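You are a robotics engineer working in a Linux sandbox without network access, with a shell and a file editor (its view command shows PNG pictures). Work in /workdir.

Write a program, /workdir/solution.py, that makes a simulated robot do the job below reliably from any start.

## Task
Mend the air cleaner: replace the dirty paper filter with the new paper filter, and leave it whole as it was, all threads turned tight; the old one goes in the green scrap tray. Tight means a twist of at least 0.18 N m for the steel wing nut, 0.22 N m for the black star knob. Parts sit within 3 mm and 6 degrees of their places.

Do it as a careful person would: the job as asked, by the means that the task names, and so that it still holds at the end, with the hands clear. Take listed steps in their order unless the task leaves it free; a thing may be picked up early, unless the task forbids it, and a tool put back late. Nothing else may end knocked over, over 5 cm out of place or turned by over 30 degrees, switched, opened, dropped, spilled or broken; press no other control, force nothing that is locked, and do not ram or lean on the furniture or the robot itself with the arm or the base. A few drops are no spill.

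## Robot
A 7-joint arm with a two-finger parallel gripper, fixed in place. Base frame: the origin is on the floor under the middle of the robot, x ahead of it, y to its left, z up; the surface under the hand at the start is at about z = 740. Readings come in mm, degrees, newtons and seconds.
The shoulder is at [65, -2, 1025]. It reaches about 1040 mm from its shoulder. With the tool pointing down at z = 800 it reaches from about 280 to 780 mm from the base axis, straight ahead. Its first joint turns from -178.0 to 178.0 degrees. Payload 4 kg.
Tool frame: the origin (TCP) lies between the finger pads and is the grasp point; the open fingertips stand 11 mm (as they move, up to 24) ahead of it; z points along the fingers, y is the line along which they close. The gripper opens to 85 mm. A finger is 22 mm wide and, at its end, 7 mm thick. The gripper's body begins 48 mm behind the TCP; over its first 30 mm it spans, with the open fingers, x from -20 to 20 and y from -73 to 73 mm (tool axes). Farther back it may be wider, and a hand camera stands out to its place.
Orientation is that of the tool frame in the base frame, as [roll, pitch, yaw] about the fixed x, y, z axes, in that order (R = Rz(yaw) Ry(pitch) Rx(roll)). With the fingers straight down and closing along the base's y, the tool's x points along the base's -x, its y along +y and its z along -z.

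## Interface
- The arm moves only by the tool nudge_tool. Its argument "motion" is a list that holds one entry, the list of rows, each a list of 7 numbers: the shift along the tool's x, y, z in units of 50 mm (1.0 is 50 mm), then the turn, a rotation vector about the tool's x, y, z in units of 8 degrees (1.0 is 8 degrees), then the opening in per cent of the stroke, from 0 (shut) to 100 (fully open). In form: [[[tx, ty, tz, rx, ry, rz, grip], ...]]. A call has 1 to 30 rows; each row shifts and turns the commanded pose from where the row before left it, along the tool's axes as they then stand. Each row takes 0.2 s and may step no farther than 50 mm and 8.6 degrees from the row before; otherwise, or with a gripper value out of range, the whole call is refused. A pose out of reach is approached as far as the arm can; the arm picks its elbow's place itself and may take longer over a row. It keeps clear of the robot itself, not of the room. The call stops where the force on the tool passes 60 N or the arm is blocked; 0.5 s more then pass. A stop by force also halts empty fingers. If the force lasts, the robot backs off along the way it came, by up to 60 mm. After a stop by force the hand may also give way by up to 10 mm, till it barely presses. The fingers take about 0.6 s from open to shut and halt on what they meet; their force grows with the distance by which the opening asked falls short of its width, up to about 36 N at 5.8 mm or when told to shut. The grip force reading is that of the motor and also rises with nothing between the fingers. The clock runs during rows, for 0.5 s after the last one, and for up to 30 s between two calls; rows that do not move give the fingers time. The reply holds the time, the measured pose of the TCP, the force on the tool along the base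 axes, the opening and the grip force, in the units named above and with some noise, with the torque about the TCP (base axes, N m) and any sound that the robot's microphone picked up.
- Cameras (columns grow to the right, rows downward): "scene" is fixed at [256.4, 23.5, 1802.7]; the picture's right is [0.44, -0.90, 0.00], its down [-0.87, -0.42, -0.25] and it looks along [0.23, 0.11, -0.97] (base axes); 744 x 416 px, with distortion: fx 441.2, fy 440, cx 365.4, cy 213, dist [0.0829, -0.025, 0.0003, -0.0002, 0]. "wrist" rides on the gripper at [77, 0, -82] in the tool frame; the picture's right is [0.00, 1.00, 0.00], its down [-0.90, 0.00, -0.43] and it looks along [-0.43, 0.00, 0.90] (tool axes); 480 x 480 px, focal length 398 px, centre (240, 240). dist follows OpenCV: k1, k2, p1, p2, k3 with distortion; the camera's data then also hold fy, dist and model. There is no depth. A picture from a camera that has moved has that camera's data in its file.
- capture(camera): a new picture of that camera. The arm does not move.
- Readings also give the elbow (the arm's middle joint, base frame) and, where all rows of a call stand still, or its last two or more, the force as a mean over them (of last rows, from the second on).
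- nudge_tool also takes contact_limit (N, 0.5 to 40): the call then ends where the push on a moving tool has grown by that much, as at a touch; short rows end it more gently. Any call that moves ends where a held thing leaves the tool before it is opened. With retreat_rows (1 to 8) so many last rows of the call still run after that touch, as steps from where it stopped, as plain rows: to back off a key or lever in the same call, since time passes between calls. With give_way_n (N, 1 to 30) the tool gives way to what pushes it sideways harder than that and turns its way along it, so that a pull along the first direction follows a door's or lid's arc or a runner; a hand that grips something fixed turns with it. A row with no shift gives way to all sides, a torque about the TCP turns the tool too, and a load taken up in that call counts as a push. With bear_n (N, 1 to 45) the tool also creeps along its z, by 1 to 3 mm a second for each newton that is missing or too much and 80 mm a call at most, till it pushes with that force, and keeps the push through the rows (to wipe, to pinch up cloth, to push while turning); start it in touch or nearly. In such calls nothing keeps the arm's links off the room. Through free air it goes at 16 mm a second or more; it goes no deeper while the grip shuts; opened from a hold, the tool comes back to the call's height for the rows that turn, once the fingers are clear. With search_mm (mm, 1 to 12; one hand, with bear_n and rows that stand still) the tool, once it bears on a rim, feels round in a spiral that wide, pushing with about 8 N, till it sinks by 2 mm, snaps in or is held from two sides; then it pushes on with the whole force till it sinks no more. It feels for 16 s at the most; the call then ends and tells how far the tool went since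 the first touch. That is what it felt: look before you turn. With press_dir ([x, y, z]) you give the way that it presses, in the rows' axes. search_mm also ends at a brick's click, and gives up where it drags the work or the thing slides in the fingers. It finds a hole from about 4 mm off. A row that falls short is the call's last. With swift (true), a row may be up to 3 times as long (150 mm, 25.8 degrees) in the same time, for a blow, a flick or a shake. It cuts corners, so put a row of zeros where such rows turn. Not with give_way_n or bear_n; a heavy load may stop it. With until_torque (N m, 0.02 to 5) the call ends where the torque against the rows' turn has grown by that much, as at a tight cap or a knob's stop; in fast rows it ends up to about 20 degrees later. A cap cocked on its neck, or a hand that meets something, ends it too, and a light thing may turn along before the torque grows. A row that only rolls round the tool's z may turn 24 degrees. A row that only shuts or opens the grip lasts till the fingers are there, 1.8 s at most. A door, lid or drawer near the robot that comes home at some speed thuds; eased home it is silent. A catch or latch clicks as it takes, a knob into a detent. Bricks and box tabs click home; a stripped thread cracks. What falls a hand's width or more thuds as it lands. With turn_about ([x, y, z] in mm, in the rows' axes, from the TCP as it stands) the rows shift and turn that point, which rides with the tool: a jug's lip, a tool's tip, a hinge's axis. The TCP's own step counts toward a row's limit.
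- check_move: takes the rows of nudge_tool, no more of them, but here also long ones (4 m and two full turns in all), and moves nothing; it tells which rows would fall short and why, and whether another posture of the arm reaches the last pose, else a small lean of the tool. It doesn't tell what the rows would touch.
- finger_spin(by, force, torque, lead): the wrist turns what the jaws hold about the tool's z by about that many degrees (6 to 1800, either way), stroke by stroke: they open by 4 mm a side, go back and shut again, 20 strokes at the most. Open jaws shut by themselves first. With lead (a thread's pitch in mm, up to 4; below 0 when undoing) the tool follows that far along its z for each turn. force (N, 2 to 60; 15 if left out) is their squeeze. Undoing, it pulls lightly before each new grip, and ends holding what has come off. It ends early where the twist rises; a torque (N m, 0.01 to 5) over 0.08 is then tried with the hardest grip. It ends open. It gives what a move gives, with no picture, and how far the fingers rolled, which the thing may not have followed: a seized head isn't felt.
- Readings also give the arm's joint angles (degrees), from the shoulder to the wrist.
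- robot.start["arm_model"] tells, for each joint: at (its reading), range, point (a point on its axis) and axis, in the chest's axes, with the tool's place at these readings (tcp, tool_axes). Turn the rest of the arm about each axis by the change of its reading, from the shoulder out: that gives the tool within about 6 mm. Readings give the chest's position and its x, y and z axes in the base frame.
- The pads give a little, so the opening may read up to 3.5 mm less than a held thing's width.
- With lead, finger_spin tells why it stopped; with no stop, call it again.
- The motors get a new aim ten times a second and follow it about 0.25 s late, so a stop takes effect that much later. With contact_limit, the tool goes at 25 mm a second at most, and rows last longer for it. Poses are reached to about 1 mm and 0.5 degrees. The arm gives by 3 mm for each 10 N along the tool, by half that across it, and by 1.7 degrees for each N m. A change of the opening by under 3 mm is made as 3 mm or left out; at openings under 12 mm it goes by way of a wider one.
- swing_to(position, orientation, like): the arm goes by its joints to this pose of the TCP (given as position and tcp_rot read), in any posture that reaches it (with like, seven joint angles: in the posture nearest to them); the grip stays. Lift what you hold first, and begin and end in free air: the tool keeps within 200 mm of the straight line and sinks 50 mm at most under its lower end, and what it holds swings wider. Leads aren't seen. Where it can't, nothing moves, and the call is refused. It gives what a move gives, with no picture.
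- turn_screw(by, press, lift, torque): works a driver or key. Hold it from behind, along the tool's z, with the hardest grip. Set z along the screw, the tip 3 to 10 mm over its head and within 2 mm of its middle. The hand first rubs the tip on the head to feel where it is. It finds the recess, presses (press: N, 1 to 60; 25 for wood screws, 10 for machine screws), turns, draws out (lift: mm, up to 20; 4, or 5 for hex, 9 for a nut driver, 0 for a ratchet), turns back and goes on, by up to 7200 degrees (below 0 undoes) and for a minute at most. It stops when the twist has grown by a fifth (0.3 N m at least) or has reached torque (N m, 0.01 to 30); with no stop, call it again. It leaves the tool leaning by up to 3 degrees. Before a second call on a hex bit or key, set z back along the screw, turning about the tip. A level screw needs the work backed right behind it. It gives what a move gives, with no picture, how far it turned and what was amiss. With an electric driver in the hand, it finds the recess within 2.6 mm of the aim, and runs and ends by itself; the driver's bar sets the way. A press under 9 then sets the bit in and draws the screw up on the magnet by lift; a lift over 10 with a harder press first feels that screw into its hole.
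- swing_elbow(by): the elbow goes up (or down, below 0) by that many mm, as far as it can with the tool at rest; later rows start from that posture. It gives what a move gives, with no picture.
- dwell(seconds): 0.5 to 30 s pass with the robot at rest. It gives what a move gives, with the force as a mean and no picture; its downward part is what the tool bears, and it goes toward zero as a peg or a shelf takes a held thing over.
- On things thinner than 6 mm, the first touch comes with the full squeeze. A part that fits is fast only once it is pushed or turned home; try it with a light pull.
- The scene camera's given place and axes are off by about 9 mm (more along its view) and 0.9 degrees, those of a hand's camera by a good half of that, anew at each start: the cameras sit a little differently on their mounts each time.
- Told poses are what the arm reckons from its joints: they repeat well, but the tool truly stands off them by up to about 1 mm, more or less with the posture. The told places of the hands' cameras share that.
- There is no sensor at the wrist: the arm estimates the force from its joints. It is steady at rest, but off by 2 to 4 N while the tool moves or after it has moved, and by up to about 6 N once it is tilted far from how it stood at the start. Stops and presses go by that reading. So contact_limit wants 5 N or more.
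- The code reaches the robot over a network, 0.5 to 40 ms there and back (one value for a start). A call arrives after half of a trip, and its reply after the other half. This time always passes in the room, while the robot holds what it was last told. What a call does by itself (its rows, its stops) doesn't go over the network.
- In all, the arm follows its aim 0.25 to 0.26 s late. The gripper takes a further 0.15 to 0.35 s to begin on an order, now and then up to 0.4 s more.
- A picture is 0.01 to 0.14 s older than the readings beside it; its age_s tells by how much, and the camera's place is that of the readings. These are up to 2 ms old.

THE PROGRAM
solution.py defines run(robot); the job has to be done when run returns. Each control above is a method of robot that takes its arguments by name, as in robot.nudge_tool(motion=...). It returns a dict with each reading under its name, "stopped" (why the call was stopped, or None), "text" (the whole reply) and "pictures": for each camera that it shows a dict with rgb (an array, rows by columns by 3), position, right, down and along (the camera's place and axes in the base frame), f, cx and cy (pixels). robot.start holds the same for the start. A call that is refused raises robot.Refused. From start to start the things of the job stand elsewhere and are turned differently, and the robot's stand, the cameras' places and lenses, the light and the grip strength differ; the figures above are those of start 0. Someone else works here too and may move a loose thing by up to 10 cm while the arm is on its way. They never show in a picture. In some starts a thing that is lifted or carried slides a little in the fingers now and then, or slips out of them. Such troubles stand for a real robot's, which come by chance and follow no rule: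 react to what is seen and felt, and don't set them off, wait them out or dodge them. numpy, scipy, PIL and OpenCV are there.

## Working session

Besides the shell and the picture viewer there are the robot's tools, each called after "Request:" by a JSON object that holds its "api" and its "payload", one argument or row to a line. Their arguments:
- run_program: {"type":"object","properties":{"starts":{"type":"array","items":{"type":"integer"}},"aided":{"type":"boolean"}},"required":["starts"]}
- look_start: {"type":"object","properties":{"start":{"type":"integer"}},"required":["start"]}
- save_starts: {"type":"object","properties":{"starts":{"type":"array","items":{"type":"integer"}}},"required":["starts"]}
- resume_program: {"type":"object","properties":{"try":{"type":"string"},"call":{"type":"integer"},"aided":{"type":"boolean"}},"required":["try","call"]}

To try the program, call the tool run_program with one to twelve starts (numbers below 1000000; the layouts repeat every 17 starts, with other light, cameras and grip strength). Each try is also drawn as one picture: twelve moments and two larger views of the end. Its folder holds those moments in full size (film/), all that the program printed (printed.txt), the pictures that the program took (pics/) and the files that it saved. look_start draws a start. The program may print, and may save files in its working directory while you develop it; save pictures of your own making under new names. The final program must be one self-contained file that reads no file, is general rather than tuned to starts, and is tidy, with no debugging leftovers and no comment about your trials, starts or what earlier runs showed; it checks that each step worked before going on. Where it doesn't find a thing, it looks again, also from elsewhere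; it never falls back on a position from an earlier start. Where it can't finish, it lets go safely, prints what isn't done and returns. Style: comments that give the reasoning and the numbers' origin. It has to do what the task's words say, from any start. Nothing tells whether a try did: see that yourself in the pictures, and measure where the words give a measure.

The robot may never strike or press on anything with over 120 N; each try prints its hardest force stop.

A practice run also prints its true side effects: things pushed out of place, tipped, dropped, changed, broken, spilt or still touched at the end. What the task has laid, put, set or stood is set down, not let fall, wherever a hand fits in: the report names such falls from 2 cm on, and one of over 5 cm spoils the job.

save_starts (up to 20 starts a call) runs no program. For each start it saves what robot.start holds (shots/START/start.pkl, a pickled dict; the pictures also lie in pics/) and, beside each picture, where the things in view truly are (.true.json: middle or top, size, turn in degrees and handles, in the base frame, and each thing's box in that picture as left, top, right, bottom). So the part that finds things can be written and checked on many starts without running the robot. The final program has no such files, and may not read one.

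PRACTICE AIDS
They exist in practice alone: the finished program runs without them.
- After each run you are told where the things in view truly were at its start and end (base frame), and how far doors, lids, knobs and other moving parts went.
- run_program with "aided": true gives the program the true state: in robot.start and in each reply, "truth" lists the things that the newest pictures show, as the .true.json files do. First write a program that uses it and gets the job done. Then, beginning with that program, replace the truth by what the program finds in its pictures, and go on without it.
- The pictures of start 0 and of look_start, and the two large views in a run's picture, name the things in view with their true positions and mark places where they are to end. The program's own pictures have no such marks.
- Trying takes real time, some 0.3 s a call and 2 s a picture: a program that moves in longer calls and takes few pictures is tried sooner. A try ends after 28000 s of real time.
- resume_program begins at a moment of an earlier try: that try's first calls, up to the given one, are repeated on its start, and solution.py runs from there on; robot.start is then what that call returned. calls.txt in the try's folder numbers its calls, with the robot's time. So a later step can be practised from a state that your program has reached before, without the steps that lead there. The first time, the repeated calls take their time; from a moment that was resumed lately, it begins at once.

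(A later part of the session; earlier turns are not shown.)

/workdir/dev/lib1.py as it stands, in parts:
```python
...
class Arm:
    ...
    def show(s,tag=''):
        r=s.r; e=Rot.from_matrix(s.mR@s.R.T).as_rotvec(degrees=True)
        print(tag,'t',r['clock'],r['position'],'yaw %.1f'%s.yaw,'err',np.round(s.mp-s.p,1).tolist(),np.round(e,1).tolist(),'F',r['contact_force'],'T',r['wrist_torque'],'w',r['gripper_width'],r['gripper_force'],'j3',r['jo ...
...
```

```bash
cd /workdir && cat > dev/show.sh <<'E'
#!/bin/bash
# show.sh run start from to : compact view of the log
sed -n "$3,$4p" runs/$(printf %03d $1)_start$2/printed.txt | sed -e 's/: the force on the tool changed.*//' -e 's/, /,/g' -e 's/^ *//' -e 's/ j7 [-0-9]*//' -e 's/ p0 / /' -e 's/ lean -\?0.0//' -e 's/ dyaw -\?0.0//' | cut -c1-200
E
chmod +x dev/show.sh; dev/show.sh 15 0 1334 1400; echo ...; dev/show.sh 15 0 1478 1580
```

```text
. [549.3,209.7,937.7] y-291.8 e [-0.3,-0.3,0.0] -0.0 F [-1.0,1.0,2.8] Tz -0.24 w 0.0 26.2 n19 co=6.0 STOP in row 5
. [549.2,209.7,937.7] y-291.8 e [-0.4,-0.3,0.0] -0.0 F [-0.8,0.3,3.1] Tz -0.18 w 0.0 25.5 n19 co=6.0 STOP in row 5
. [549.0,209.6,937.7] y-291.8 e [-0.6,-0.4,0.0] -0.0 F [-0.7,0.4,3.5] Tz -0.12 w 0.0 25.9 n19 co=6.0 STOP in row 5
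. [549.2,210.1,947.8] y-291.8 e [-0.4,0.1,0.1] -0.0 F [0.9,1.2,1.5] Tz -0.18 w 0.0 26.1 n1 
. [549.2,210.2,947.7] y-291.8 e [-0.4,0.2,0.0] -0.0 F [0.9,1.2,1.6] Tz -0.18 w 84.8 0.0 n1 
. [548.9,210.1,929.7] y-291.8 e [-0.7,0.1,0.1] -0.0 F [-1.4,-0.1,1.8] Tz -0.05 w 84.8 0.0 n1 
. [550.0,210.1,930.2] y-201.8 e [0.4,0.1,0.6] 0.3 F [-1.1,0.9,0.3] Tz 0.02 w 84.8 0.0 n12 
. [549.7,210.4,929.8] y-111.8 e [0.1,0.4,0.2] 0.1 F [0.2,0.9,1.5] Tz -0.01 w 84.8 0.1 n12 
. [548.8,210.2,930.1] y-21.8 e [-0.8,0.2,0.5] 0.3 F [-1.3,0.4,1.2] Tz 0.17 w 84.8 0.0 n12 
> adjust  t=2132
#9 find KNOB [549.7,210.1,893.6] yaw 27.0 dtool [0.14,0.02,-0.0] dyaw 27.0 S 0.95 T [550.0,210.0] z894.0 y-94.0 t0
#10 find KNOB [549.7,210.2,893.6] yaw 26.7 dtool [-0.05,0.17,0.0] dyaw 26.7 S 0.95 T [550.0,210.0] z894.0 y-94.0 t0
mount [-2.98,3.13,-3.0,-0.12,0.45,0.07] stud [549.63,210.07,739.6] 180.0 wood [0.18,-0.15]
> unscrew star knob t=2132
. [548.9,210.4,930.0] y-21.8 e [-0.7,0.4,0.4] 0.1 F [-1.3,0.4,1.5] Tz 0.17 w 46.0 0.1 n1 
> look_at_stack star knob t=2134
. [549.3,210.6,955.7] y-21.8 e [-0.3,0.5,-0.9] 0.1 F [0.3,0.2,0.9] Tz -0.01 w 46.0 0.0 n1 
#11 find KNOB [549.7,209.9,893.5] yaw 26.3 dtool [-0.08,-0.14,0.15] dyaw -1.1 S 0.97 T [550.0,210.0] z894.0 y-94.0 t0
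. [549.2,210.3,955.7] y-213.7 e [-0.4,0.2,-0.9] 0.0 F [-1.5,-0.1,1.6] Tz -0.12 w 46.0 0.1 n15 
> sink [549.6,210.1,921.6] t=2139
. [549.3,209.9,922.2] y-213.7 e [-0.3,-0.2,0.6] 0.1 F [0.2,1.0,1.3] Tz -0.03 w 46.0 0.1 n12 co=7.0 
< sink True
> regrip star knob  -213.7 t=2143
. [549.3,209.9,922.0] y-213.7 e [-0.3,-0.2,0.4] 0.1 F [0.2,1.1,1.2] Tz -0.03 w 46.0 0.0 n1 
#12 find KNOB [550.1,209.9,894.0] yaw 26.2 dtool [0.53,-0.12,-0.36] dyaw -0.1 S 1.00 T [550.0,210.0] z894.0 y-94.0 t0
> close_on star knob  29.4 t=2144
. [549.3,209.8,922.0] y-213.7 e [-0.3,-0.3,0.4] 0.1 F [-0.7,0.8,2.6] Tz -0.26 w 29.6 35.8 n1 
< close_on True
. [549.4,209.7,922.2] y-123.7 e [-0.2,-0.4,0.6] 0.1 F [1.2,-2.1,1.8] Tz -0.06 w 29.6 35.6 n18 
. [549.0,210.6,922.2] y-123.7 e [-0.6,0.5,0.6] 0.2 F [0.1,0.0,1.2] Tz 0.02 w 45.5 0.1 n1 
> regrip star knob  -276.8 t=2150
. [549.1,210.8,922.4] y-303.8 e [-0.5,0.7,0.8] 0.1 F [-1.2,0.4,2.2] Tz -0.09 w 45.5 0.1 n14 
#13 find KNOB [549.8,210.0,893.9] yaw 116.3 dtool [-0.03,-0.16,0.27] dyaw 0.1 S 0.99 T [550.0,210.0] z894.0 y-4.0 t0
> close_on star knob  None t=2154
. [549.9,210.1,922.3] y-303.8 e [0.3,0.0,0.7] 0.1 F [0.6,-0.8,2.0] Tz -0.02 w 29.1 35.8 n1 
< close_on True
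. [549.8,209.8,923.2] y-63.8 e [0.2,-0.3,1.6] 0.2 F [0.9,-2.0,4.0] Tz 0.03 w 29.1 36.0 n19 
. [549.8,209.8,923.2] y-63.8 e [0.2,-0.3,0.9] 0.2 F [1.5,-1.8,2.2] Tz 0.01 w 29.1 35.3 n1 
> is_caught t=2161
. [549.8,209.8,923.2] y-63.8 e [0.2,-0.3,-1.6] 0.2 F [2.2,-1.4,-1.0] Tz 0.0 w 29.1 35.9 n2 
. [549.8,209.8,923.2] y-63.8 e [0.2,-0.3,0.9] 0.2 F [1.5,-1.8,2.1] Tz 0.02 w 29.1 35.4 n1 
< is_caught True
. [549.3,210.5,923.2] y-63.8 e [-0.3,0.4,0.9] 0.2 F [0.0,0.8,1.2] Tz 0.1 w 45.5 0.0 n1 
> regrip star knob  -276.8 t=2163
. [549.1,210.4,923.1] y-303.7 e [-0.5,0.3,0.8] -0.1 F [-0.1,0.1,1.3] Tz -0.25 w 45.5 0.1 n19 
#14 find KNOB [549.7,210.1,894.6] yaw 356.5 dtool [-0.11,-0.07,0.22] dyaw 0.2 S 0.99 T [550.0,210.0] z895.0 y-124.0 t0
> close_on star knob  None t=2168
. [550.0,210.2,922.7] y-303.7 e [0.4,0.1,0.4] -0.1 F [0.8,-1.7,1.2] Tz -0.07 w 29.6 35.6 n1 
< close_on True
. [549.9,209.6,923.8] y-63.7 e [0.3,-0.5,1.5] 0.1 F [-0.3,-1.6,4.2] Tz -0.14 w 29.6 35.7 n19 
. [549.9,209.6,923.8] y-63.7 e [0.3,-0.5,0.9] 0.1 F [-0.2,-1.4,2.6] Tz -0.15 w 29.6 35.9 n1 
> is_caught t=2174
. [549.9,209.6,923.8] y-63.7 e [0.3,-0.5,-1.6] 0.1 F [0.8,-1.1,-0.9] Tz -0.09 w 29.6 35.5 n2 
. [549.9,209.6,923.8] y-63.7 e [0.3,-0.5,0.9] 0.1 F [0.1,-1.5,2.4] Tz -0.09 w 29.6 36.0 n1 
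< is_caught True
. [548.9,210.6,923.1] y-63.7 e [-0.7,0.5,0.2] -0.0 F [-1.0,0.6,1.9] Tz -0.05 w 45.5 0.1 n1 
> regrip star knob  -276.8 t=2177
. [549.8,210.7,922.9] y-303.5 e [0.2,0.6,-0.0] -0.0 F [0.0,0.9,0.8] Tz 0.0 w 45.5 0.0 n19 
#15 find KNOB [549.7,209.7,895.5] yaw 596.7 dtool [0.27,-0.29,0.19] dyaw 0.2 S 0.99 T [550.0,210.0] z896.0 y117.0 t0
> close_on star knob  None t=2181
. [550.0,210.6,923.6] y-303.5 e [0.4,0.5,0.7] -0.0 F [0.3,1.3,0.9] Tz 0.06 w 29.6 35.5 n1 
< close_on True
. [549.9,209.6,924.5] y-63.5 e [0.3,-0.5,1.6] 0.1 F [-0.3,-1.6,4.1] Tz 0.14 w 29.6 35.5 n19 
. [549.9,209.6,924.5] y-63.5 e [0.3,-0.5,0.9] 0.1 F [0.3,-1.6,2.4] Tz 0.16 w 29.6 35.7 n1 
> is_caught t=2188
. [549.9,209.6,924.5] y-63.5 e [0.3,-0.5,-1.6] -0.0 F [0.9,-1.3,-1.0] Tz 0.16 w 29.6 35.4 n2 
. [549.9,209.6,924.5] y-63.5 e [0.3,-0.5,0.9] -0.0 F [0.2,-1.7,2.2] Tz 0.15 w 29.6 35.4 n1 
...
. [549.7,210.0,927.8] y-62.5 e [0.1,-0.1,0.2] 0.4 F [0.2,-2.0,3.0] Tz 0.1 w 29.1 36.1 n1 
< is_caught True
. [549.3,210.8,927.6] y-62.5 e [-0.3,0.7,0.0] -0.0 F [-0.7,0.6,2.0] Tz -0.05 w 45.5 0.0 n1 
> regrip star knob  -276.8 t=2273
. [549.8,210.0,927.7] y-302.6 e [0.2,-0.1,0.1] -0.3 F [0.1,0.4,1.7] Tz -0.16 w 45.5 0.0 n19 
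#22 find KNOB [549.4,210.3,899.8] yaw 2277.7 dtool [-0.09,0.34,-0.11] dyaw 0.2 S 0.99 T [550.0,210.0] z900.0 y-2.0 t0
> close_on star knob  None t=2277
. [549.6,210.3,927.9] y-302.6 e [-0.0,0.2,0.3] -0.2 F [0.1,0.3,2.2] Tz -0.07 w 29.6 35.8 n1 
< close_on True
. [549.7,210.1,928.0] y-62.6 e [0.1,0.0,0.4] -0.1 F [-1.3,-0.3,1.4] Tz 0.12 w 29.6 35.7 n19 
. [549.6,210.1,928.0] y-62.6 e [-0.0,0.0,-0.3] -0.2 F [-0.8,-1.0,1.0] Tz 0.13 w 29.6 36.0 n1 
> is_caught t=2284
. [549.1,211.0,931.2] y-62.6 e [-0.5,0.9,0.4] -0.2 F [-0.9,1.5,1.2] Tz -0.04 w 29.6 35.4 n2 
< is_caught False
> inspect t=2285
#23 refine KNOB [549.2,211.2,903.0] yaw 2517.9 dtool [-0.22,0.02,0.14] dyaw 0.2 lean -0.3 S 0.88 T [549.0,211.0] z903.0 y-123.0 t0
> slide 168.6 t=2285
. [549.3,210.8,931.1] y-62.6 e [-0.4,0.9,0.3] -0.2 F [-1.0,1.4,1.3] Tz -0.05 w 29.6 35.5 n1 
. [549.1,210.6,935.8] y-62.6 e [-0.6,0.7,-0.5] -0.2 F [0.2,0.9,1.0] Tz 0.02 w 29.6 36.0 n4 co=6.0 
< slide True
> inspect t=2287
#24 refine KNOB [549.5,210.5,907.4] yaw 2517.7 dtool [-0.64,0.15,0.38] lean -0.5 S 0.88 T [549.0,211.0] z908.0 y-123.0 t0
> park t=2287
> choose_hand star knob [420.0,280.0,767.6] [-142.1,-127.1,-112.1,-97.1,-82.1,-67.1,-52.1,-37.1,-22.1,-7.1,7.9,22.9,37.9,52.9,67.9,82.9,97.9,112.9,127.9,142.9,157.9,172.9,187.9,202.9]  -142.1 t=2287
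< choose_hand [-142.13,0.0]
> set_down [420.0,280.0,739.6] -142.1 t=2287
. [549.4,210.5,959.9] y-62.6 e [-0.3,0.6,0.3] -0.2 F [-0.6,0.9,1.7] Tz -0.02 w 29.6 35.5 n1 
. [419.7,280.9,959.4] y-142.1 e [-0.1,1.0,-0.2] 0.0 F [0.1,1.1,1.7] Tz -0.02 w 29.6 35.7 n10 
> inspect t=2290
#25 refine KNOB [418.7,280.5,929.6] yaw 2438.3 dtool [-1.16,-0.24,1.75] dyaw 0.2 lean -0.6 S 0.90 T [420.0,281.0] z931.0 y158.0 t1
. [418.9,280.9,778.7] y-142.1 e [-0.9,1.0,-1.0] 0.0 F [-0.1,1.2,1.4] Tz -0.13 w 29.6 35.7 n8 
> inspect t=2293
#26 refine KNOB [418.0,280.0,748.9] yaw 2438.1 dtool [-1.45,0.19,1.69] lean -0.4 S 0.87 T [419.0,281.0] z751.0 y158.0 t1
. [419.7,281.2,767.8] y-142.1 e [-0.1,1.3,0.0] 0.0 F [-0.9,0.2,2.2] Tz -0.05 w 29.6 36.3 n14 co=6.0 STOP in row 14
. [419.8,281.3,767.8] y-142.1 e [-0.0,1.4,0.0] 0.0 F [-0.7,0.1,1.8] Tz -0.04 w 29.6 35.8 n1 
. [419.8,281.3,767.8] y-142.1 e [-0.0,1.4,0.0] 0.0 F [-0.7,0.2,1.7] Tz -0.05 w 45.5 0.1 n1 
. [419.7,281.3,804.8] y-142.1 e [-0.1,1.4,0.2] 0.0 F [-0.3,0.2,1.0] Tz -0.12 w 45.5 0.0 n3 
> locate star knob  t=2299
#27 find KNOB [419.8,281.6,739.6] yaw 2438.0 dtool [-0.05,-0.16,0.0] dyaw -0.1 S 0.92 T [420.0,281.0] z740.0 y158.0 t0
> take_off cover t=2299
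. [419.7,281.4,804.8] y-142.1 e [-0.1,1.5,0.2] 0.0 F [-0.3,0.1,1.0] Tz -0.13 w 84.8 0.1 n1 
> look_at_stack cover t=2301
. [419.7,280.5,960.0] y-142.1 e [-0.1,0.6,0.4] 0.0 F [-0.2,0.1,1.4] Tz -0.1 w 84.8 0.0 n7 
. [548.8,211.8,958.6] y-156.8 e [-0.8,1.7,-1.0] -0.3 F [-0.9,0.4,1.3] Tz 0.02 w 84.8 0.0 n4 
. [549.4,210.7,932.0] y-156.8 e [-0.2,0.6,-0.2] -0.3 F [-0.6,0.8,0.9] Tz -0.06 w 84.8 0.1 n1 
#28 find COVER [549.6,210.1,789.6] yaw -0.0 dtool [-0.04,-0.06,0.03] S 0.93 T [550.0,210.0] z790.0 y-90.0 t0
. [549.6,210.8,925.2] y-156.8 e [-0.0,0.7,-0.4] -0.3 F [-0.4,-0.5,1.6] Tz -0.12 w 84.8 0.2 n1 
> sink [549.6,210.1,861.6] t=2307
. [548.6,210.8,860.9] y-156.8 e [-1.0,0.7,-0.7] -0.3 F [0.2,1.4,1.5] Tz -0.18 w 84.8 0.1 n22 co=7.0 
< sink True
#29 refine COVER [549.9,210.0,789.6] yaw -0.0 dtool [0.21,0.18,-0.0] S 0.86 T [550.0,210.0] z790.0 y-90.0 t0
> close_on cover  t=2312
. [549.1,210.8,860.8] y-156.8 e [-0.5,0.7,-0.8] -0.4 F [-0.1,0.8,1.0] Tz 0.05 w 72.0 35.8 n1 
< close_on True
> inspect t=2314
#30 refine COVER [548.6,210.6,790.1] yaw -0.0 dtool [-0.95,-0.1,-0.54] lean -0.4 S 0.83 T [549.0,211.0] z790.0 y-90.0 t0
> slide 168.6 t=2314
. [549.1,210.8,860.8] y-156.8 e [-0.0,0.9,-0.8] -0.4 F [-0.3,0.9,1.0] Tz 0.02 w 72.0 35.8 n1 
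. [549.0,210.4,979.5] y-156.8 e [-0.1,0.5,0.1] -0.3 F [-0.7,0.5,0.1] Tz -0.11 w 72.0 35.4 n79 co=6.0 
< slide True
> inspect t=2332
#31 refine COVER [548.6,210.1,908.9] yaw -0.0 dtool [-0.9,0.01,-0.65] lean -0.3 S 0.87 T [549.0,210.0] z909.0 y-90.0 t0
> park t=2332
> choose_hand cover [640.0,30.0,811.6] [-177.0,-162.0,-147.0,-132.0,-117.0,-102.0,-87.0,-72.0,-57.0,-42.0,-27.0,-12.0,3.0,18.0,33.0,48.0,63.0,78.0,93.0,108.0,123.0,138.0,153.0,168.0]  -177.0 t=2332
< choose_hand [-177.05,0.0]
> set_down [640.0,30.0,739.6] -177.0 t=2332
. [638.1,30.3,958.2] y-177.0 e [-1.4,0.3,-1.4] -0.4 F [-0.9,0.8,-0.5] Tz 0.18 w 72.0 35.9 n9 
> inspect t=2334
#32 refine COVER [637.6,30.4,887.5] yaw -20.3 dtool [-0.78,0.04,-0.48] lean -0.5 S 0.82 T [638.0,30.0] z887.0 y-110.0 t0
. [639.2,30.1,822.7] y-177.0 e [-0.3,0.1,-0.1] -0.4 F [-0.3,0.6,0.8] Tz 0.1 w 72.0 35.7 n6 
> inspect t=2336
#33 refine COVER [638.6,30.2,751.8] yaw -20.3 dtool [-1.12,-0.11,-0.3] lean -0.3 S 0.86 T [639.0,30.0] z752.0 y-110.0 t0
. [638.7,30.7,810.8] y-177.0 e [-0.8,0.7,2.0] -0.4 F [-1.5,1.1,5.5] Tz -0.01 w 72.0 35.6 n14 co=6.0 
. [638.7,30.5,810.9] y-177.0 e [-0.8,0.5,0.1] -0.4 F [-0.5,0.7,2.3] Tz 0.03 w 72.0 35.8 n1 
. [638.7,30.5,810.9] y-177.0 e [-0.8,0.5,0.1] -0.4 F [-0.5,0.7,2.1] Tz 0.02 w 85.3 0.0 n1 
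. [638.1,30.2,888.6] y-177.0 e [-1.4,0.2,0.0] -0.4 F [-0.9,-0.1,0.8] Tz -0.19 w 85.3 0.0 n6 
> locate cover  t=2343
#34 find COVER [638.8,30.6,739.6] yaw -20.3 dtool [-0.32,-0.14,0.0] S 0.95 T [639.0,30.0] z740.0 y-110.0 t0
> unscrew wing nut t=2343
. [638.3,30.4,888.9] y-177.0 e [-1.2,0.4,0.3] -0.4 F [-1.0,0.3,1.0] Tz -0.24 w 48.1 0.1 n1 
> look_at_stack wing nut t=2344
. [638.6,30.5,959.5] y-177.0 e [-0.9,0.5,-0.1] -0.4 F [-0.4,1.1,1.2] Tz -0.13 w 48.1 0.0 n3 
. [549.7,209.8,959.9] y-156.8 e [0.1,-0.3,0.3] -0.1 F [0.8,1.1,1.5] Tz -0.09 w 48.1 0.0 n6 
. [548.9,210.7,932.3] y-156.8 e [-0.7,0.6,0.1] -0.1 F [0.3,1.1,1.4] Tz -0.09 w 48.1 0.1 n1 
#35 find NUT [550.0,210.2,858.9] yaw 89.9 dtool [0.36,0.03,-0.35] dyaw 89.9 S 0.77 T [550.0,210.0] z859.0 y-90.0 t0
. [548.9,210.4,932.4] y-270.1 e [-0.7,0.3,0.2] -0.4 F [-1.0,0.7,1.5] Tz -0.02 w 48.1 0.0 n9 
> sink [549.6,210.1,884.9] t=2352
. [549.2,210.8,884.6] y-270.1 e [-0.4,0.7,-0.3] -0.1 F [-0.3,0.7,2.1] Tz -0.05 w 48.1 0.1 n16 co=7.0 
< sink True
> regrip wing nut  -270.1 t=2355
. [549.4,210.7,885.0] y-270.1 e [-0.2,0.6,0.1] -0.1 F [-0.4,0.7,2.2] Tz -0.05 w 48.1 0.0 n1 
#36 find NUT [549.7,210.0,858.4] yaw 94.4 dtool [0.02,-0.03,0.21] dyaw 4.5 S 0.60 T [550.0,210.0] z859.0 y-90.0 t0
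. [549.5,210.0,885.0] y-265.6 e [-0.1,-0.1,0.3] -0.1 F [-0.6,0.9,1.5] Tz -0.05 w 48.1 0.0 n1 
> close_on wing nut  14.3 t=2357
. [549.5,210.3,885.1] y-265.6 e [-0.1,0.2,0.4] -0.2 F [0.2,1.1,1.8] Tz 0.11 w 16.1 35.7 n1 
< close_on True
. [549.1,209.9,886.0] y-175.6 e [-0.5,-0.2,1.3] -0.1 F [-2.2,0.1,6.8] Tz 0.03 w 14.8 36.0 n18 
. [549.1,209.8,886.0] y-175.6 e [-0.5,-0.3,1.3] -0.1 F [-0.4,1.1,1.3] Tz 0.06 w 47.6 0.2 n1 
> regrip wing nut  -246.8 t=2364
. [549.5,210.3,884.3] y-265.6 e [-0.1,0.2,-0.4] -0.2 F [-0.9,0.5,1.6] Tz -0.21 w 47.6 0.2 n7 
#37 find NUT [549.7,210.1,858.7] yaw 158.2 dtool [-0.01,-0.09,0.57] dyaw -26.1 S 0.80 T [550.0,210.0] z859.0 y-21.0 t0
. [548.7,211.0,885.0] y-291.8 e [-0.9,0.9,-0.0] -0.3 F [0.1,0.6,1.3] Tz -0.06 w 47.6 0.0 n4 
> close_on wing nut  None t=2367
```

```bash
cd /workdir && dev/show.sh 15 0 1581 1740 | grep "#\|False\|STOP" ; echo ...; dev/show.sh 15 0 1741 1935 | grep -v "choose_hand\|^> inspect\|close_on"
```

```text
#38 find NUT [549.6,209.4,859.8] yaw 340.4 dtool [0.58,-0.23,-0.62] dyaw 2.2 S 0.79 T [550.0,210.0] z860.0 y159.0 t0
#39 find NUT [549.7,209.4,860.7] yaw 520.8 dtool [0.61,-0.24,-0.29] dyaw 0.4 S 0.82 T [550.0,210.0] z860.0 y-21.0 t0
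#40 find NUT [550.0,210.0,861.3] yaw 701.3 dtool [-0.03,-0.35,-0.16] dyaw 0.5 S 0.86 T [550.0,210.0] z861.0 y160.0 t0
#41 find NUT [549.5,209.4,862.1] yaw 881.4 dtool [0.64,-0.12,-0.07] dyaw 0.1 S 0.79 T [550.0,210.0] z862.0 y-20.0 t0
#42 find NUT [549.5,209.4,862.1] yaw 1061.5 dtool [0.65,-0.12,0.63] dyaw 0.1 S 0.82 T [550.0,210.0] z862.0 y160.0 t0
#43 find NUT [550.3,210.1,862.6] yaw 1242.1 dtool [-0.22,-0.68,0.38] dyaw 0.5 S 0.80 T [550.0,210.0] z863.0 y-19.0 t0
#44 find NUT [549.6,209.4,863.7] yaw 1422.1 dtool [0.62,-0.17,-0.4] S 0.79 T [550.0,210.0] z864.0 y161.0 t0
#45 find NUT [549.6,209.4,864.4] yaw 1602.2 dtool [0.65,-0.14,0.26] dyaw 0.1 S 0.84 T [550.0,210.0] z864.0 y-19.0 t0
#46 find NUT [549.7,209.4,865.1] yaw 1782.5 dtool [0.66,-0.25,0.09] dyaw 0.3 S 0.84 T [550.0,210.0] z865.0 y161.0 t0
#47 find NUT [549.7,209.4,866.0] yaw 1962.6 dtool [0.59,-0.27,0.01] dyaw 0.1 S 0.82 T [550.0,210.0] z865.0 y-19.0 t0
#48 find NUT [549.6,209.4,866.0] yaw 2142.8 dtool [0.68,-0.22,0.75] dyaw 0.2 S 0.77 T [550.0,210.0] z866.0 y161.0 t0
< is_caught False
#49 refine NUT [549.4,211.1,869.8] yaw 2321.5 dtool [0.89,-0.23,-0.35] dyaw -1.4 lean 0.4 S 0.77 T [550.0,210.0] z870.0 y-19.0 t0
#50 refine NUT [549.6,211.4,907.0] yaw 2321.5 dtool [0.85,0.24,0.08] dyaw -1.3 lean 0.5 S 0.90 T [550.0,211.0] z907.0 y-19.0 t0
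...
> set_down [500.0,350.0,739.6] -141.5 t=2512
. [549.4,211.0,958.5] y-107.4 e [-0.3,0.8,-1.1] 0.1 F [-1.0,1.4,0.7] Tz 0.06 w 36.9 35.8 n2 
. [500.0,349.7,957.8] y-141.5 e [-0.1,-0.4,-1.8] 0.2 F [-0.3,1.0,1.5] Tz 0.09 w 36.9 36.1 n6 
#51 refine NUT [500.7,350.7,933.0] yaw 2287.5 dtool [1.31,-0.32,-0.13] dyaw -1.2 lean 0.7 S 0.86 T [500.0,350.0] z933.0 y-53.0 t0
. [499.2,350.5,775.8] y-141.5 e [-0.9,0.4,-0.8] 0.3 F [-0.3,0.2,2.0] Tz 0.07 w 36.9 35.4 n8 
#52 refine NUT [499.6,350.8,750.9] yaw 2287.4 dtool [0.6,-0.04,-0.02] dyaw -1.4 lean 0.3 S 0.89 T [500.0,351.0] z751.0 y-52.0 t0
. [499.6,351.2,765.0] y-141.5 e [-0.5,1.1,0.0] 0.3 F [-1.3,0.4,2.0] Tz -0.01 w 36.9 35.9 n14 co=6.0 STOP in row 14
. [499.5,351.1,765.0] y-141.5 e [-0.6,1.0,0.0] 0.3 F [-1.2,0.6,1.5] Tz 0.0 w 36.9 36.0 n1 
. [499.5,351.1,765.0] y-141.5 e [-0.6,1.0,0.0] 0.3 F [-1.2,0.5,1.5] Tz -0.01 w 47.6 0.2 n1 
. [499.2,350.3,800.5] y-141.5 e [-0.9,0.2,-0.2] 0.3 F [-0.6,0.5,1.5] Tz -0.03 w 47.6 0.1 n3 
> locate wing nut  t=2523
#53 find NUT [499.6,351.4,739.6] yaw 2287.6 dtool [0.36,-0.12,0.0] dyaw -1.1 S 0.89 T [500.0,351.0] z740.0 y-52.0 t0
> take_off retainer t=2523
. [499.5,350.6,800.5] y-141.5 e [-0.6,0.5,-0.2] 0.3 F [-0.8,0.4,1.4] Tz -0.07 w 47.6 0.0 n1 
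> look_at_stack retainer t=2524
. [499.0,350.0,959.4] y-141.5 e [-1.1,-0.1,-0.2] 0.4 F [-1.2,1.1,1.1] Tz -0.12 w 47.6 0.1 n7 
. [548.8,210.8,959.1] y-156.8 e [-0.8,0.7,-0.5] 0.4 F [-0.9,0.3,1.7] Tz -0.1 w 47.6 0.1 n4 
. [549.8,210.6,932.4] y-156.8 e [0.2,0.5,0.2] 0.3 F [-0.8,1.1,2.2] Tz 0.02 w 47.6 0.0 n1 
#54 find RETAINER [549.6,210.2,845.5] yaw -0.0 dtool [0.01,-0.15,0.06] S 0.91 T [550.0,210.0] z846.0 y-90.0 t0
. [549.1,210.9,890.6] y-156.8 e [-0.5,0.8,0.0] 0.3 F [-0.7,0.4,1.3] Tz -0.01 w 47.6 0.1 n2 
> sink [549.6,210.1,873.6] t=2529
. [549.0,210.8,873.0] y-156.8 e [-0.6,0.7,-0.6] 0.3 F [-0.4,0.1,2.1] Tz -0.03 w 47.6 0.1 n6 co=7.0 
< sink True
#55 refine RETAINER [549.9,210.1,845.6] yaw -0.0 dtool [0.25,0.04,-0.0] S 0.78 T [550.0,210.0] z846.0 y-90.0 t0
. [549.4,210.8,873.1] y-156.8 e [-0.2,0.7,-0.5] 0.3 F [-0.5,-0.2,1.5] Tz -0.07 w 24.4 36.0 n1 
#56 refine RETAINER [549.6,210.7,846.7] yaw -0.0 dtool [-0.05,0.2,-1.07] S 0.67 T [549.0,210.0] z846.0 y-89.0 t1
> slide 168.6 t=2532
. [549.4,210.8,873.1] y-156.8 e [-0.1,0.8,-0.5] 0.3 F [-0.6,-0.1,1.6] Tz -0.08 w 24.4 35.3 n1 
. [549.0,210.8,936.6] y-156.8 e [-0.5,0.8,0.9] 0.3 F [-0.7,0.8,0.7] Tz -0.1 w 24.4 35.9 n42 co=6.0 
< slide True
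#57 refine RETAINER [548.9,210.9,909.9] yaw -0.0 dtool [-0.19,-0.09,-0.76] lean -0.1 S 0.75 T [549.0,211.0] z910.0 y-89.0 t1
> park t=2542
> set_down [320.0,250.0,739.6] -136.1 t=2542
. [548.9,210.7,960.3] y-156.8 e [-0.6,0.7,0.7] 0.3 F [-0.7,1.3,1.3] Tz -0.09 w 24.4 34.9 n1 
. [319.8,249.4,960.7] y-136.1 e [-0.1,-0.5,1.1] -0.1 F [-0.9,0.4,1.2] Tz -0.11 w 24.4 36.0 n10 
#58 refine RETAINER [320.2,249.9,935.6] yaw 20.7 dtool [0.43,-0.08,-2.35] lean 0.5 S 0.83 T [320.0,249.0] z934.0 y-69.0 t0
. [319.8,249.5,779.5] y-136.1 e [-0.1,-0.4,0.4] -0.1 F [-0.5,0.1,2.3] Tz -0.07 w 24.4 35.6 n8 
#59 refine RETAINER [319.8,249.8,753.3] yaw 20.7 dtool [-0.0,-0.19,-1.3] lean 0.2 S 0.75 T [320.0,250.0] z753.0 y-69.0 t1
. [319.7,250.3,766.7] y-136.1 e [-0.2,0.4,1.6] -0.1 F [-1.4,0.1,4.6] Tz -0.18 w 24.4 35.9 n14 co=6.0 
. [319.7,250.2,766.7] y-136.1 e [-0.2,0.3,0.0] -0.1 F [-0.7,0.1,2.1] Tz -0.2 w 24.4 35.7 n1 
. [319.7,250.3,766.7] y-136.1 e [-0.2,0.4,0.0] 0.2 F [-0.4,-0.1,2.2] Tz -0.14 w 45.5 0.1 n1 
. [320.1,250.1,798.4] y-136.1 e [0.2,0.2,0.8] 0.2 F [-0.6,0.9,1.2] Tz -0.04 w 45.5 0.1 n3 
> locate retainer  t=2554
#60 find RETAINER [319.4,249.9,739.6] yaw 20.7 dtool [-0.65,0.0,-0.0] S 1.00 T [320.0,250.0] z740.0 y-69.0 t0
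> take_off foam sleeve t=2554
. [319.7,249.9,798.0] y-136.1 e [-0.2,0.0,0.4] 0.2 F [-0.2,0.6,1.3] Tz -0.02 w 75.7 0.0 n1 
> look_at_stack foam sleeve t=2556
. [319.1,249.1,960.2] y-136.1 e [-0.8,-0.8,0.6] 0.2 F [-0.6,0.2,1.2] Tz -0.05 w 75.7 0.1 n7 
. [549.7,210.4,959.1] y-156.8 e [0.1,0.3,-0.5] 0.3 F [-0.2,-0.6,0.6] Tz -0.02 w 75.7 0.1 n6 
. [549.2,210.7,932.8] y-156.8 e [-0.4,0.6,0.6] 0.4 F [-0.4,0.2,1.5] Tz 0.07 w 75.7 0.1 n1 
#61 find FOAM [548.7,210.0,793.3] yaw 0.0 dtool [-0.83,-0.31,0.28] S 0.84 T [550.0,210.0] z794.0 y-89.0 t0
. [549.5,211.4,876.4] y-156.8 e [-0.1,1.3,-0.2] 0.4 F [-0.8,0.3,2.9] Tz 0.06 w 75.7 0.0 n2 
> sink [549.6,210.1,856.1] t=2561
. [549.4,211.3,856.4] y-156.8 e [-0.2,1.2,0.3] 0.4 F [-0.4,1.1,2.2] Tz -0.01 w 75.7 0.1 n7 co=7.0 
< sink True
#62 refine FOAM [549.0,210.3,793.6] yaw -0.0 dtool [-0.49,-0.43,-0.0] S 0.94 T [550.0,210.0] z794.0 y-89.0 t0
. [549.5,211.4,856.6] y-156.8 e [-0.1,1.3,0.5] 0.3 F [-0.8,1.6,1.2] Tz -0.14 w 57.2 14.1 n1 
#63 refine FOAM [549.0,211.1,794.1] yaw -0.0 dtool [0.31,0.39,-0.53] lean 0.2 S 0.86 T [549.0,211.0] z794.0 y-88.0 t0
> slide 168.6 t=2564
. [550.5,211.4,856.6] y-156.8 e [0.0,1.0,0.5] 0.3 F [-0.8,1.2,1.5] Tz 0.0 w 57.2 13.7 n1 
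. [550.3,210.9,971.9] y-156.8 e [-0.2,0.5,0.7] 0.3 F [-0.6,0.8,-0.2] Tz -0.04 w 57.2 13.7 n77 co=6.0 
< slide True
#64 refine FOAM [549.5,210.8,909.1] yaw -0.0 dtool [0.1,0.05,-0.21] S 0.92 T [550.0,211.0] z909.0 y-88.0 t0
> park t=2582
> set_down [390.0,380.0,739.6] -131.0 t=2582
. [389.8,381.1,959.7] y-131.0 e [-0.8,0.4,0.1] -0.0 F [0.1,1.6,1.6] Tz 0.06 w 57.2 13.6 n10 
#65 refine FOAM [389.4,380.4,897.2] yaw 25.8 dtool [0.01,0.17,-0.46] lean 0.1 S 0.89 T [390.0,381.0] z897.0 y-63.0 t0
. [390.0,380.8,814.5] y-131.0 e [-0.6,0.1,-0.1] -0.0 F [-1.3,1.4,2.2] Tz 0.07 w 57.2 13.2 n6 
#66 refine FOAM [389.5,380.4,752.2] yaw 25.8 dtool [0.06,-0.15,-0.72] lean 0.2 S 0.91 T [390.0,381.0] z752.0 y-63.0 t0
. [389.4,380.5,802.3] y-131.0 e [-1.2,-0.2,0.2] -0.0 F [-1.3,1.2,1.9] Tz 0.0 w 57.2 14.0 n13 co=6.0 
. [389.4,380.6,802.3] y-131.0 e [-1.2,-0.1,0.0] -0.0 F [-1.2,1.1,1.7] Tz 0.01 w 57.2 13.7 n1 
. [389.4,380.5,802.2] y-131.0 e [-1.2,-0.2,-0.1] 0.5 F [-0.7,0.9,1.5] Tz -0.01 w 75.7 0.1 n1 
. [390.1,380.9,836.1] y-131.0 e [-0.5,0.2,0.5] 0.5 F [-0.9,0.6,0.5] Tz -0.12 w 75.7 0.0 n3 
> locate foam sleeve  t=2592
#67 find FOAM [389.0,380.1,739.6] yaw 25.8 dtool [0.15,-0.02,0.0] S 0.88 T [390.0,381.0] z740.0 y-62.0 t0
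. [389.8,380.9,959.5] y-131.0 e [-0.8,0.2,-0.1] 0.5 F [0.1,0.7,0.6] Tz -0.16 w 75.7 0.0 n5 
. [438.7,-9.8,959.0] y-181.5 e [-0.2,-0.2,-0.6] 0.3 F [0.0,0.3,1.1] Tz 0.06 w 75.7 0.0 n10 
> locate scrap tray  t=2597
#68 find TRAY [434.5,-11.3,739.6] yaw 99.7 dtool [-4.31,1.86,-0.01] dyaw -0.2 S 1.00 T [435.0,-13.0] z740.0 y-80.0 t0
> take_off dirty filter t=2597
. [438.7,-9.5,959.1] y-181.5 e [-0.2,0.1,-0.5] 0.4 F [0.0,0.3,1.1] Tz 0.06 w 63.7 0.0 n1 
> look_at_stack dirty filter t=2598
. [549.6,211.6,959.3] y-156.8 e [-0.0,1.5,-0.3] -0.1 F [-0.5,0.8,0.9] Tz -0.14 w 63.7 0.1 n7 
. [548.5,210.3,930.6] y-156.8 e [-1.1,0.2,-1.6] 0.3 F [0.5,0.1,1.4] Tz -0.12 w 63.7 0.0 n1 
#69 find DIRTY [549.2,210.5,790.3] yaw -0.0 dtool [-0.23,-0.56,-0.67] S 0.91 T [550.0,210.0] z790.0 y-88.0 t0
. [549.5,210.5,877.5] y-156.8 e [-0.1,0.4,-0.1] 0.1 F [0.0,0.5,1.6] Tz 0.13 w 63.7 0.1 n2 
> sink [549.6,210.1,856.6] t=2602
. [549.0,210.5,855.5] y-156.8 e [-0.6,0.4,-1.1] 0.1 F [-1.2,0.3,1.8] Tz -0.03 w 63.7 0.1 n7 co=7.0 
< sink True
#70 refine DIRTY [549.5,210.4,789.6] yaw -0.0 dtool [-0.01,-0.4,-0.0] S 0.90 T [550.0,210.0] z790.0 y-88.0 t0
. [549.6,210.4,856.1] y-156.8 e [-0.0,0.3,-0.5] 0.1 F [-0.7,-0.3,1.2] Tz 0.08 w 43.7 35.8 n1 
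#71 refine DIRTY [549.8,210.5,789.7] yaw -0.0 dtool [0.32,-0.06,-0.05] S 0.81 T [550.0,210.0] z790.0 y-88.0 t0
> slide 168.6 t=2606
. [549.6,210.4,856.1] y-156.8 e [-0.2,0.2,-0.5] 0.1 F [-0.8,-0.3,1.3] Tz 0.07 w 43.7 36.1 n1 
. [549.7,210.7,866.3] y-156.8 e [-0.1,0.5,0.0] 0.1 F [-1.2,-0.4,0.4] Tz -0.06 w 43.7 35.2 n79 co=6.0 STOP in row 10
. [549.6,210.8,862.6] y-156.8 e [-0.2,0.6,-0.2] 0.1 F [-0.4,0.6,1.2] Tz -0.05 w 43.7 35.6 n1 
. [549.6,210.7,862.5] y-156.8 e [-0.2,0.5,-0.3] 0.1 F [-0.5,0.8,1.2] Tz -0.05 w 43.7 35.9 n1 
. [549.7,210.8,866.2] y-156.8 e [-0.1,0.6,0.0] 0.1 F [-0.6,0.5,-0.6] Tz -0.21 w 43.7 35.4 n75 co=6.0 STOP in row 6
. [549.5,210.8,862.9] y-156.8 e [-0.3,0.6,0.2] 0.1 F [-0.5,1.0,1.4] Tz 0.04 w 43.7 36.2 n1 
. [549.5,210.8,862.8] y-156.8 e [-0.9,0.6,0.1] 0.1 F [-0.5,1.1,1.3] Tz 0.04 w 43.7 35.0 n1 
. [550.4,210.7,866.4] y-156.8 e [-0.0,0.5,0.0] 0.1 F [-1.9,0.8,0.1] Tz -0.15 w 43.7 35.4 n75 co=6.0 STOP in row 6
. [550.3,210.5,863.0] y-156.8 e [-0.1,0.3,0.1] 0.1 F [-2.1,0.6,1.9] Tz -0.15 w 43.7 35.9 n1 
. [549.0,210.5,862.6] y-156.8 e [-0.2,0.3,-0.3] 0.1 F [-0.9,-0.4,1.2] Tz -0.04 w 43.7 36.2 n1 
. [549.2,210.9,866.3] y-156.8 e [-0.0,0.7,0.0] 0.1 F [-0.9,0.9,0.1] Tz -0.13 w 43.7 35.7 n75 co=6.0 STOP in row 6
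. [548.9,210.7,862.9] y-156.8 e [-0.3,0.5,0.1] 0.1 F [-1.3,0.8,0.4] Tz -0.01 w 43.7 36.0 n1 
. [549.6,210.9,862.6] y-156.8 e [-0.2,0.1,-0.2] -0.0 F [-1.2,-1.4,0.6] Tz 0.02 w 43.7 35.3 n1 
. [549.5,210.9,866.4] y-156.8 e [-0.3,0.1,0.0] 0.1 F [-0.9,-0.5,0.0] Tz 0.01 w 43.7 35.6 n75 co=6.0 STOP in row 5
. [549.6,211.0,863.2] y-156.8 e [-0.2,0.2,0.3] 0.1 F [1.4,-2.4,2.5] Tz 0.04 w 43.7 36.0 n1 
. [549.6,211.0,863.1] y-156.8 e [-0.2,1.4,0.2] 0.1 F [0.9,-0.9,2.1] Tz 0.05 w 43.7 35.3 n1 
. [549.8,209.7,975.5] y-156.8 e [-0.0,0.1,0.8] 0.1 F [0.7,0.7,0.2] Tz -0.03 w 43.7 35.8 n75 co=6.0 
< slide True
#72 refine DIRTY [550.7,210.6,909.3] yaw -0.0 dtool [1.33,-0.43,-0.29] lean 0.8 S 0.86 T [550.0,210.0] z909.0 y-88.0 t0
> scrap t=2639
> set_down [434.5,-11.3,743.6] -181.8 t=2639
. [435.0,-11.2,960.1] y-181.8 e [0.2,0.2,0.5] 0.3 F [-0.8,0.7,1.1] Tz 0.11 w 43.7 35.7 n10 
#73 refine DIRTY [436.0,-10.7,894.2] yaw -25.0 dtool [1.6,-0.26,-0.63] lean 0.6 S 0.84 T [435.0,-11.0] z894.0 y-113.0 t0
. [434.3,-10.9,822.2] y-181.8 e [-0.5,0.5,0.1] 0.4 F [-1.7,0.6,1.1] Tz -0.1 w 43.7 35.7 n6 
#74 refine DIRTY [434.1,-10.5,755.6] yaw -25.0 dtool [0.39,-0.16,0.09] lean -0.3 S 0.84 T [435.0,-11.0] z756.0 y-113.0 t0
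. [434.6,-10.6,810.6] y-181.8 e [-0.2,0.8,0.0] 0.3 F [-1.3,0.9,3.2] Tz -0.08 w 43.7 35.5 n14 co=6.0 STOP in row 14
. [434.9,-10.5,810.5] y-181.8 e [0.1,0.9,-0.1] 0.4 F [-0.8,0.8,2.6] Tz -0.1 w 43.7 35.6 n1 
. [434.9,-10.5,810.6] y-181.8 e [0.1,0.9,0.0] 0.4 F [-0.7,0.9,2.6] Tz -0.1 w 64.5 0.1 n1 
. [434.8,-10.5,844.4] y-181.8 e [0.0,0.9,-0.2] 0.4 F [-1.3,1.0,0.6] Tz -0.08 w 64.5 0.0 n3 
> locate dirty filter  t=2650
#75 find DIRTY [434.5,-10.3,743.6] yaw -25.0 dtool [0.22,-0.12,-0.0] S 0.93 T [435.0,-10.0] z744.0 y-113.0 t0
> put_on new filter t=2650
> pick new filter t=2650
. [434.9,-10.5,844.0] y-181.8 e [0.1,0.9,-0.6] 0.4 F [-1.4,1.0,0.7] Tz -0.08 w 64.5 0.1 n1 
. [434.8,-10.7,960.1] y-181.8 e [0.0,0.7,0.5] 0.4 F [-0.7,1.2,1.3] Tz -0.17 w 64.5 0.1 n5 
. [396.0,159.9,960.4] y-135.0 e [0.4,1.1,0.8] 0.1 F [-0.7,0.8,2.4] Tz -0.04 w 64.5 0.0 n6 
> locate new filter  t=2654
#76 find NEW [391.4,157.5,739.6] yaw -0.0 dtool [-3.9,-2.04,0.0] S 0.92 T [392.0,158.0] z740.0 y170.0 t0
. [390.9,157.9,840.5] y-135.0 e [-0.5,0.4,-0.1] 0.2 F [0.0,0.3,1.8] Tz -0.06 w 64.5 0.1 n3 
> locate new filter  t=2656
#77 find NEW [391.9,157.5,739.6] yaw -0.0 dtool [0.34,0.33,-0.0] S 0.84 T [392.0,158.0] z740.0 y170.0 t0
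. [391.7,158.2,827.5] y-135.0 e [-0.2,0.7,-0.1] 0.1 F [-1.5,0.0,2.6] Tz 0.1 w 64.5 0.1 n1 
> sink [391.9,157.5,806.6] t=2656
. [391.3,158.3,806.4] y-135.0 e [-0.6,0.8,-0.2] 0.1 F [-0.9,0.6,1.2] Tz -0.03 w 64.5 0.0 n7 co=7.0 
< sink True
#78 find NEW [391.9,157.7,739.6] yaw 0.0 dtool [0.11,-0.08,0.0] S 0.97 T [392.0,158.0] z740.0 y170.0 t0
. [391.1,158.2,806.4] y-135.0 e [-0.8,0.7,-0.2] 0.1 F [-0.8,0.5,1.1] Tz -0.19 w 43.7 35.5 n1 
#79 refine NEW [391.4,158.4,739.8] yaw 0.0 dtool [0.19,0.37,-0.16] S 0.92 T [392.0,158.0] z740.0 y170.0 t0
. [391.2,157.8,960.4] y-135.0 e [-0.7,0.3,0.8] 0.2 F [-0.8,0.8,1.9] Tz -0.12 w 43.7 35.5 n7 
. [548.4,210.3,960.2] y-156.8 e [-1.0,0.3,0.6] 0.2 F [-1.7,0.2,1.2] Tz -0.09 w 43.2 33.7 n7 
#80 refine NEW [549.0,210.8,898.7] yaw -21.8 dtool [0.39,-0.1,-5.32] lean -3.2 S 0.16 T [539.0,205.0] z880.0 y151.0 t34
> slide 48.5 t=2664
. [548.4,210.3,960.1] y-156.8 e [-1.0,0.3,0.5] 0.2 F [-1.3,0.5,0.6] Tz -0.07 w 43.2 33.5 n1 
. [548.1,210.5,957.3] y-156.8 e [-1.3,0.5,0.0] 0.2 F [-1.3,0.4,1.6] Tz -0.15 w 43.2 33.7 n70 co=6.0 STOP in row 5
. [548.8,210.6,961.2] y-156.8 e [-0.6,0.6,0.4] 0.2 F [-0.7,1.1,0.6] Tz -0.08 w 43.2 33.5 n1 
. [548.8,210.6,960.9] y-156.8 e [-0.6,0.6,0.1] 0.2 F [-0.6,1.1,0.6] Tz -0.09 w 43.2 34.1 n1 
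. [547.9,210.5,956.2] y-156.8 e [-1.5,0.5,0.0] 0.2 F [-2.6,-0.3,2.5] Tz -0.04 w 43.2 33.0 n71 co=6.0 STOP in row 7
. [549.1,209.9,959.9] y-156.8 e [-0.3,-0.1,0.2] 0.2 F [-0.7,0.5,0.8] Tz 0.01 w 43.2 32.6 n1 
. [549.9,210.3,960.0] y-156.8 e [-0.1,0.3,0.3] 0.3 F [-1.5,0.4,1.3] Tz -0.12 w 43.2 33.3 n1 
. [548.9,210.1,956.9] y-156.8 e [-1.1,0.1,0.0] 0.2 F [-0.9,1.4,2.5] Tz 0.01 w 43.2 33.2 n70 co=6.0 STOP in row 5
. [549.8,210.6,960.4] y-156.8 e [-0.2,0.6,0.0] 0.3 F [-1.1,1.3,1.3] Tz -0.12 w 43.2 33.6 n1 
. [548.1,210.8,960.6] y-156.8 e [-0.7,0.8,0.2] 0.2 F [-0.7,0.9,1.0] Tz -0.2 w 43.2 33.2 n1 
. [547.5,210.2,954.7] y-156.8 e [-1.3,0.2,0.0] 0.2 F [-2.4,-0.4,2.9] Tz 0.11 w 43.2 33.1 n71 co=6.0 STOP in row 7
. [548.6,210.8,958.3] y-156.8 e [-0.2,0.8,0.1] 0.3 F [0.3,1.4,0.9] Tz -0.08 w 43.2 33.4 n1 
. [549.5,211.3,958.7] y-156.8 e [0.1,0.7,0.5] 0.2 F [0.3,1.5,1.1] Tz -0.06 w 43.2 33.2 n1 
. [547.6,210.9,955.3] y-156.8 e [-1.8,0.3,0.0] 0.2 F [-2.0,0.4,1.4] Tz -0.05 w 43.2 33.2 n69 co=6.0 STOP in row 6
. [549.4,211.9,959.4] y-156.8 e [0.0,1.3,0.6] 0.3 F [-0.6,0.9,0.1] Tz 0.04 w 43.2 33.0 n1 
. [548.8,210.2,959.3] y-156.8 e [-0.6,0.8,0.5] 0.2 F [-1.4,1.0,1.3] Tz -0.01 w 43.2 32.9 n1 
. [547.9,210.3,955.6] y-156.8 e [-1.5,0.9,0.0] 0.2 F [-2.0,0.2,2.2] Tz 0.01 w 43.2 33.4 n70 co=6.0 STOP in row 5
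. [548.5,210.0,959.4] y-156.8 e [-0.9,0.6,0.3] 0.2 F [-0.6,0.6,1.5] Tz 0.03 w 43.2 33.3 n1 
```

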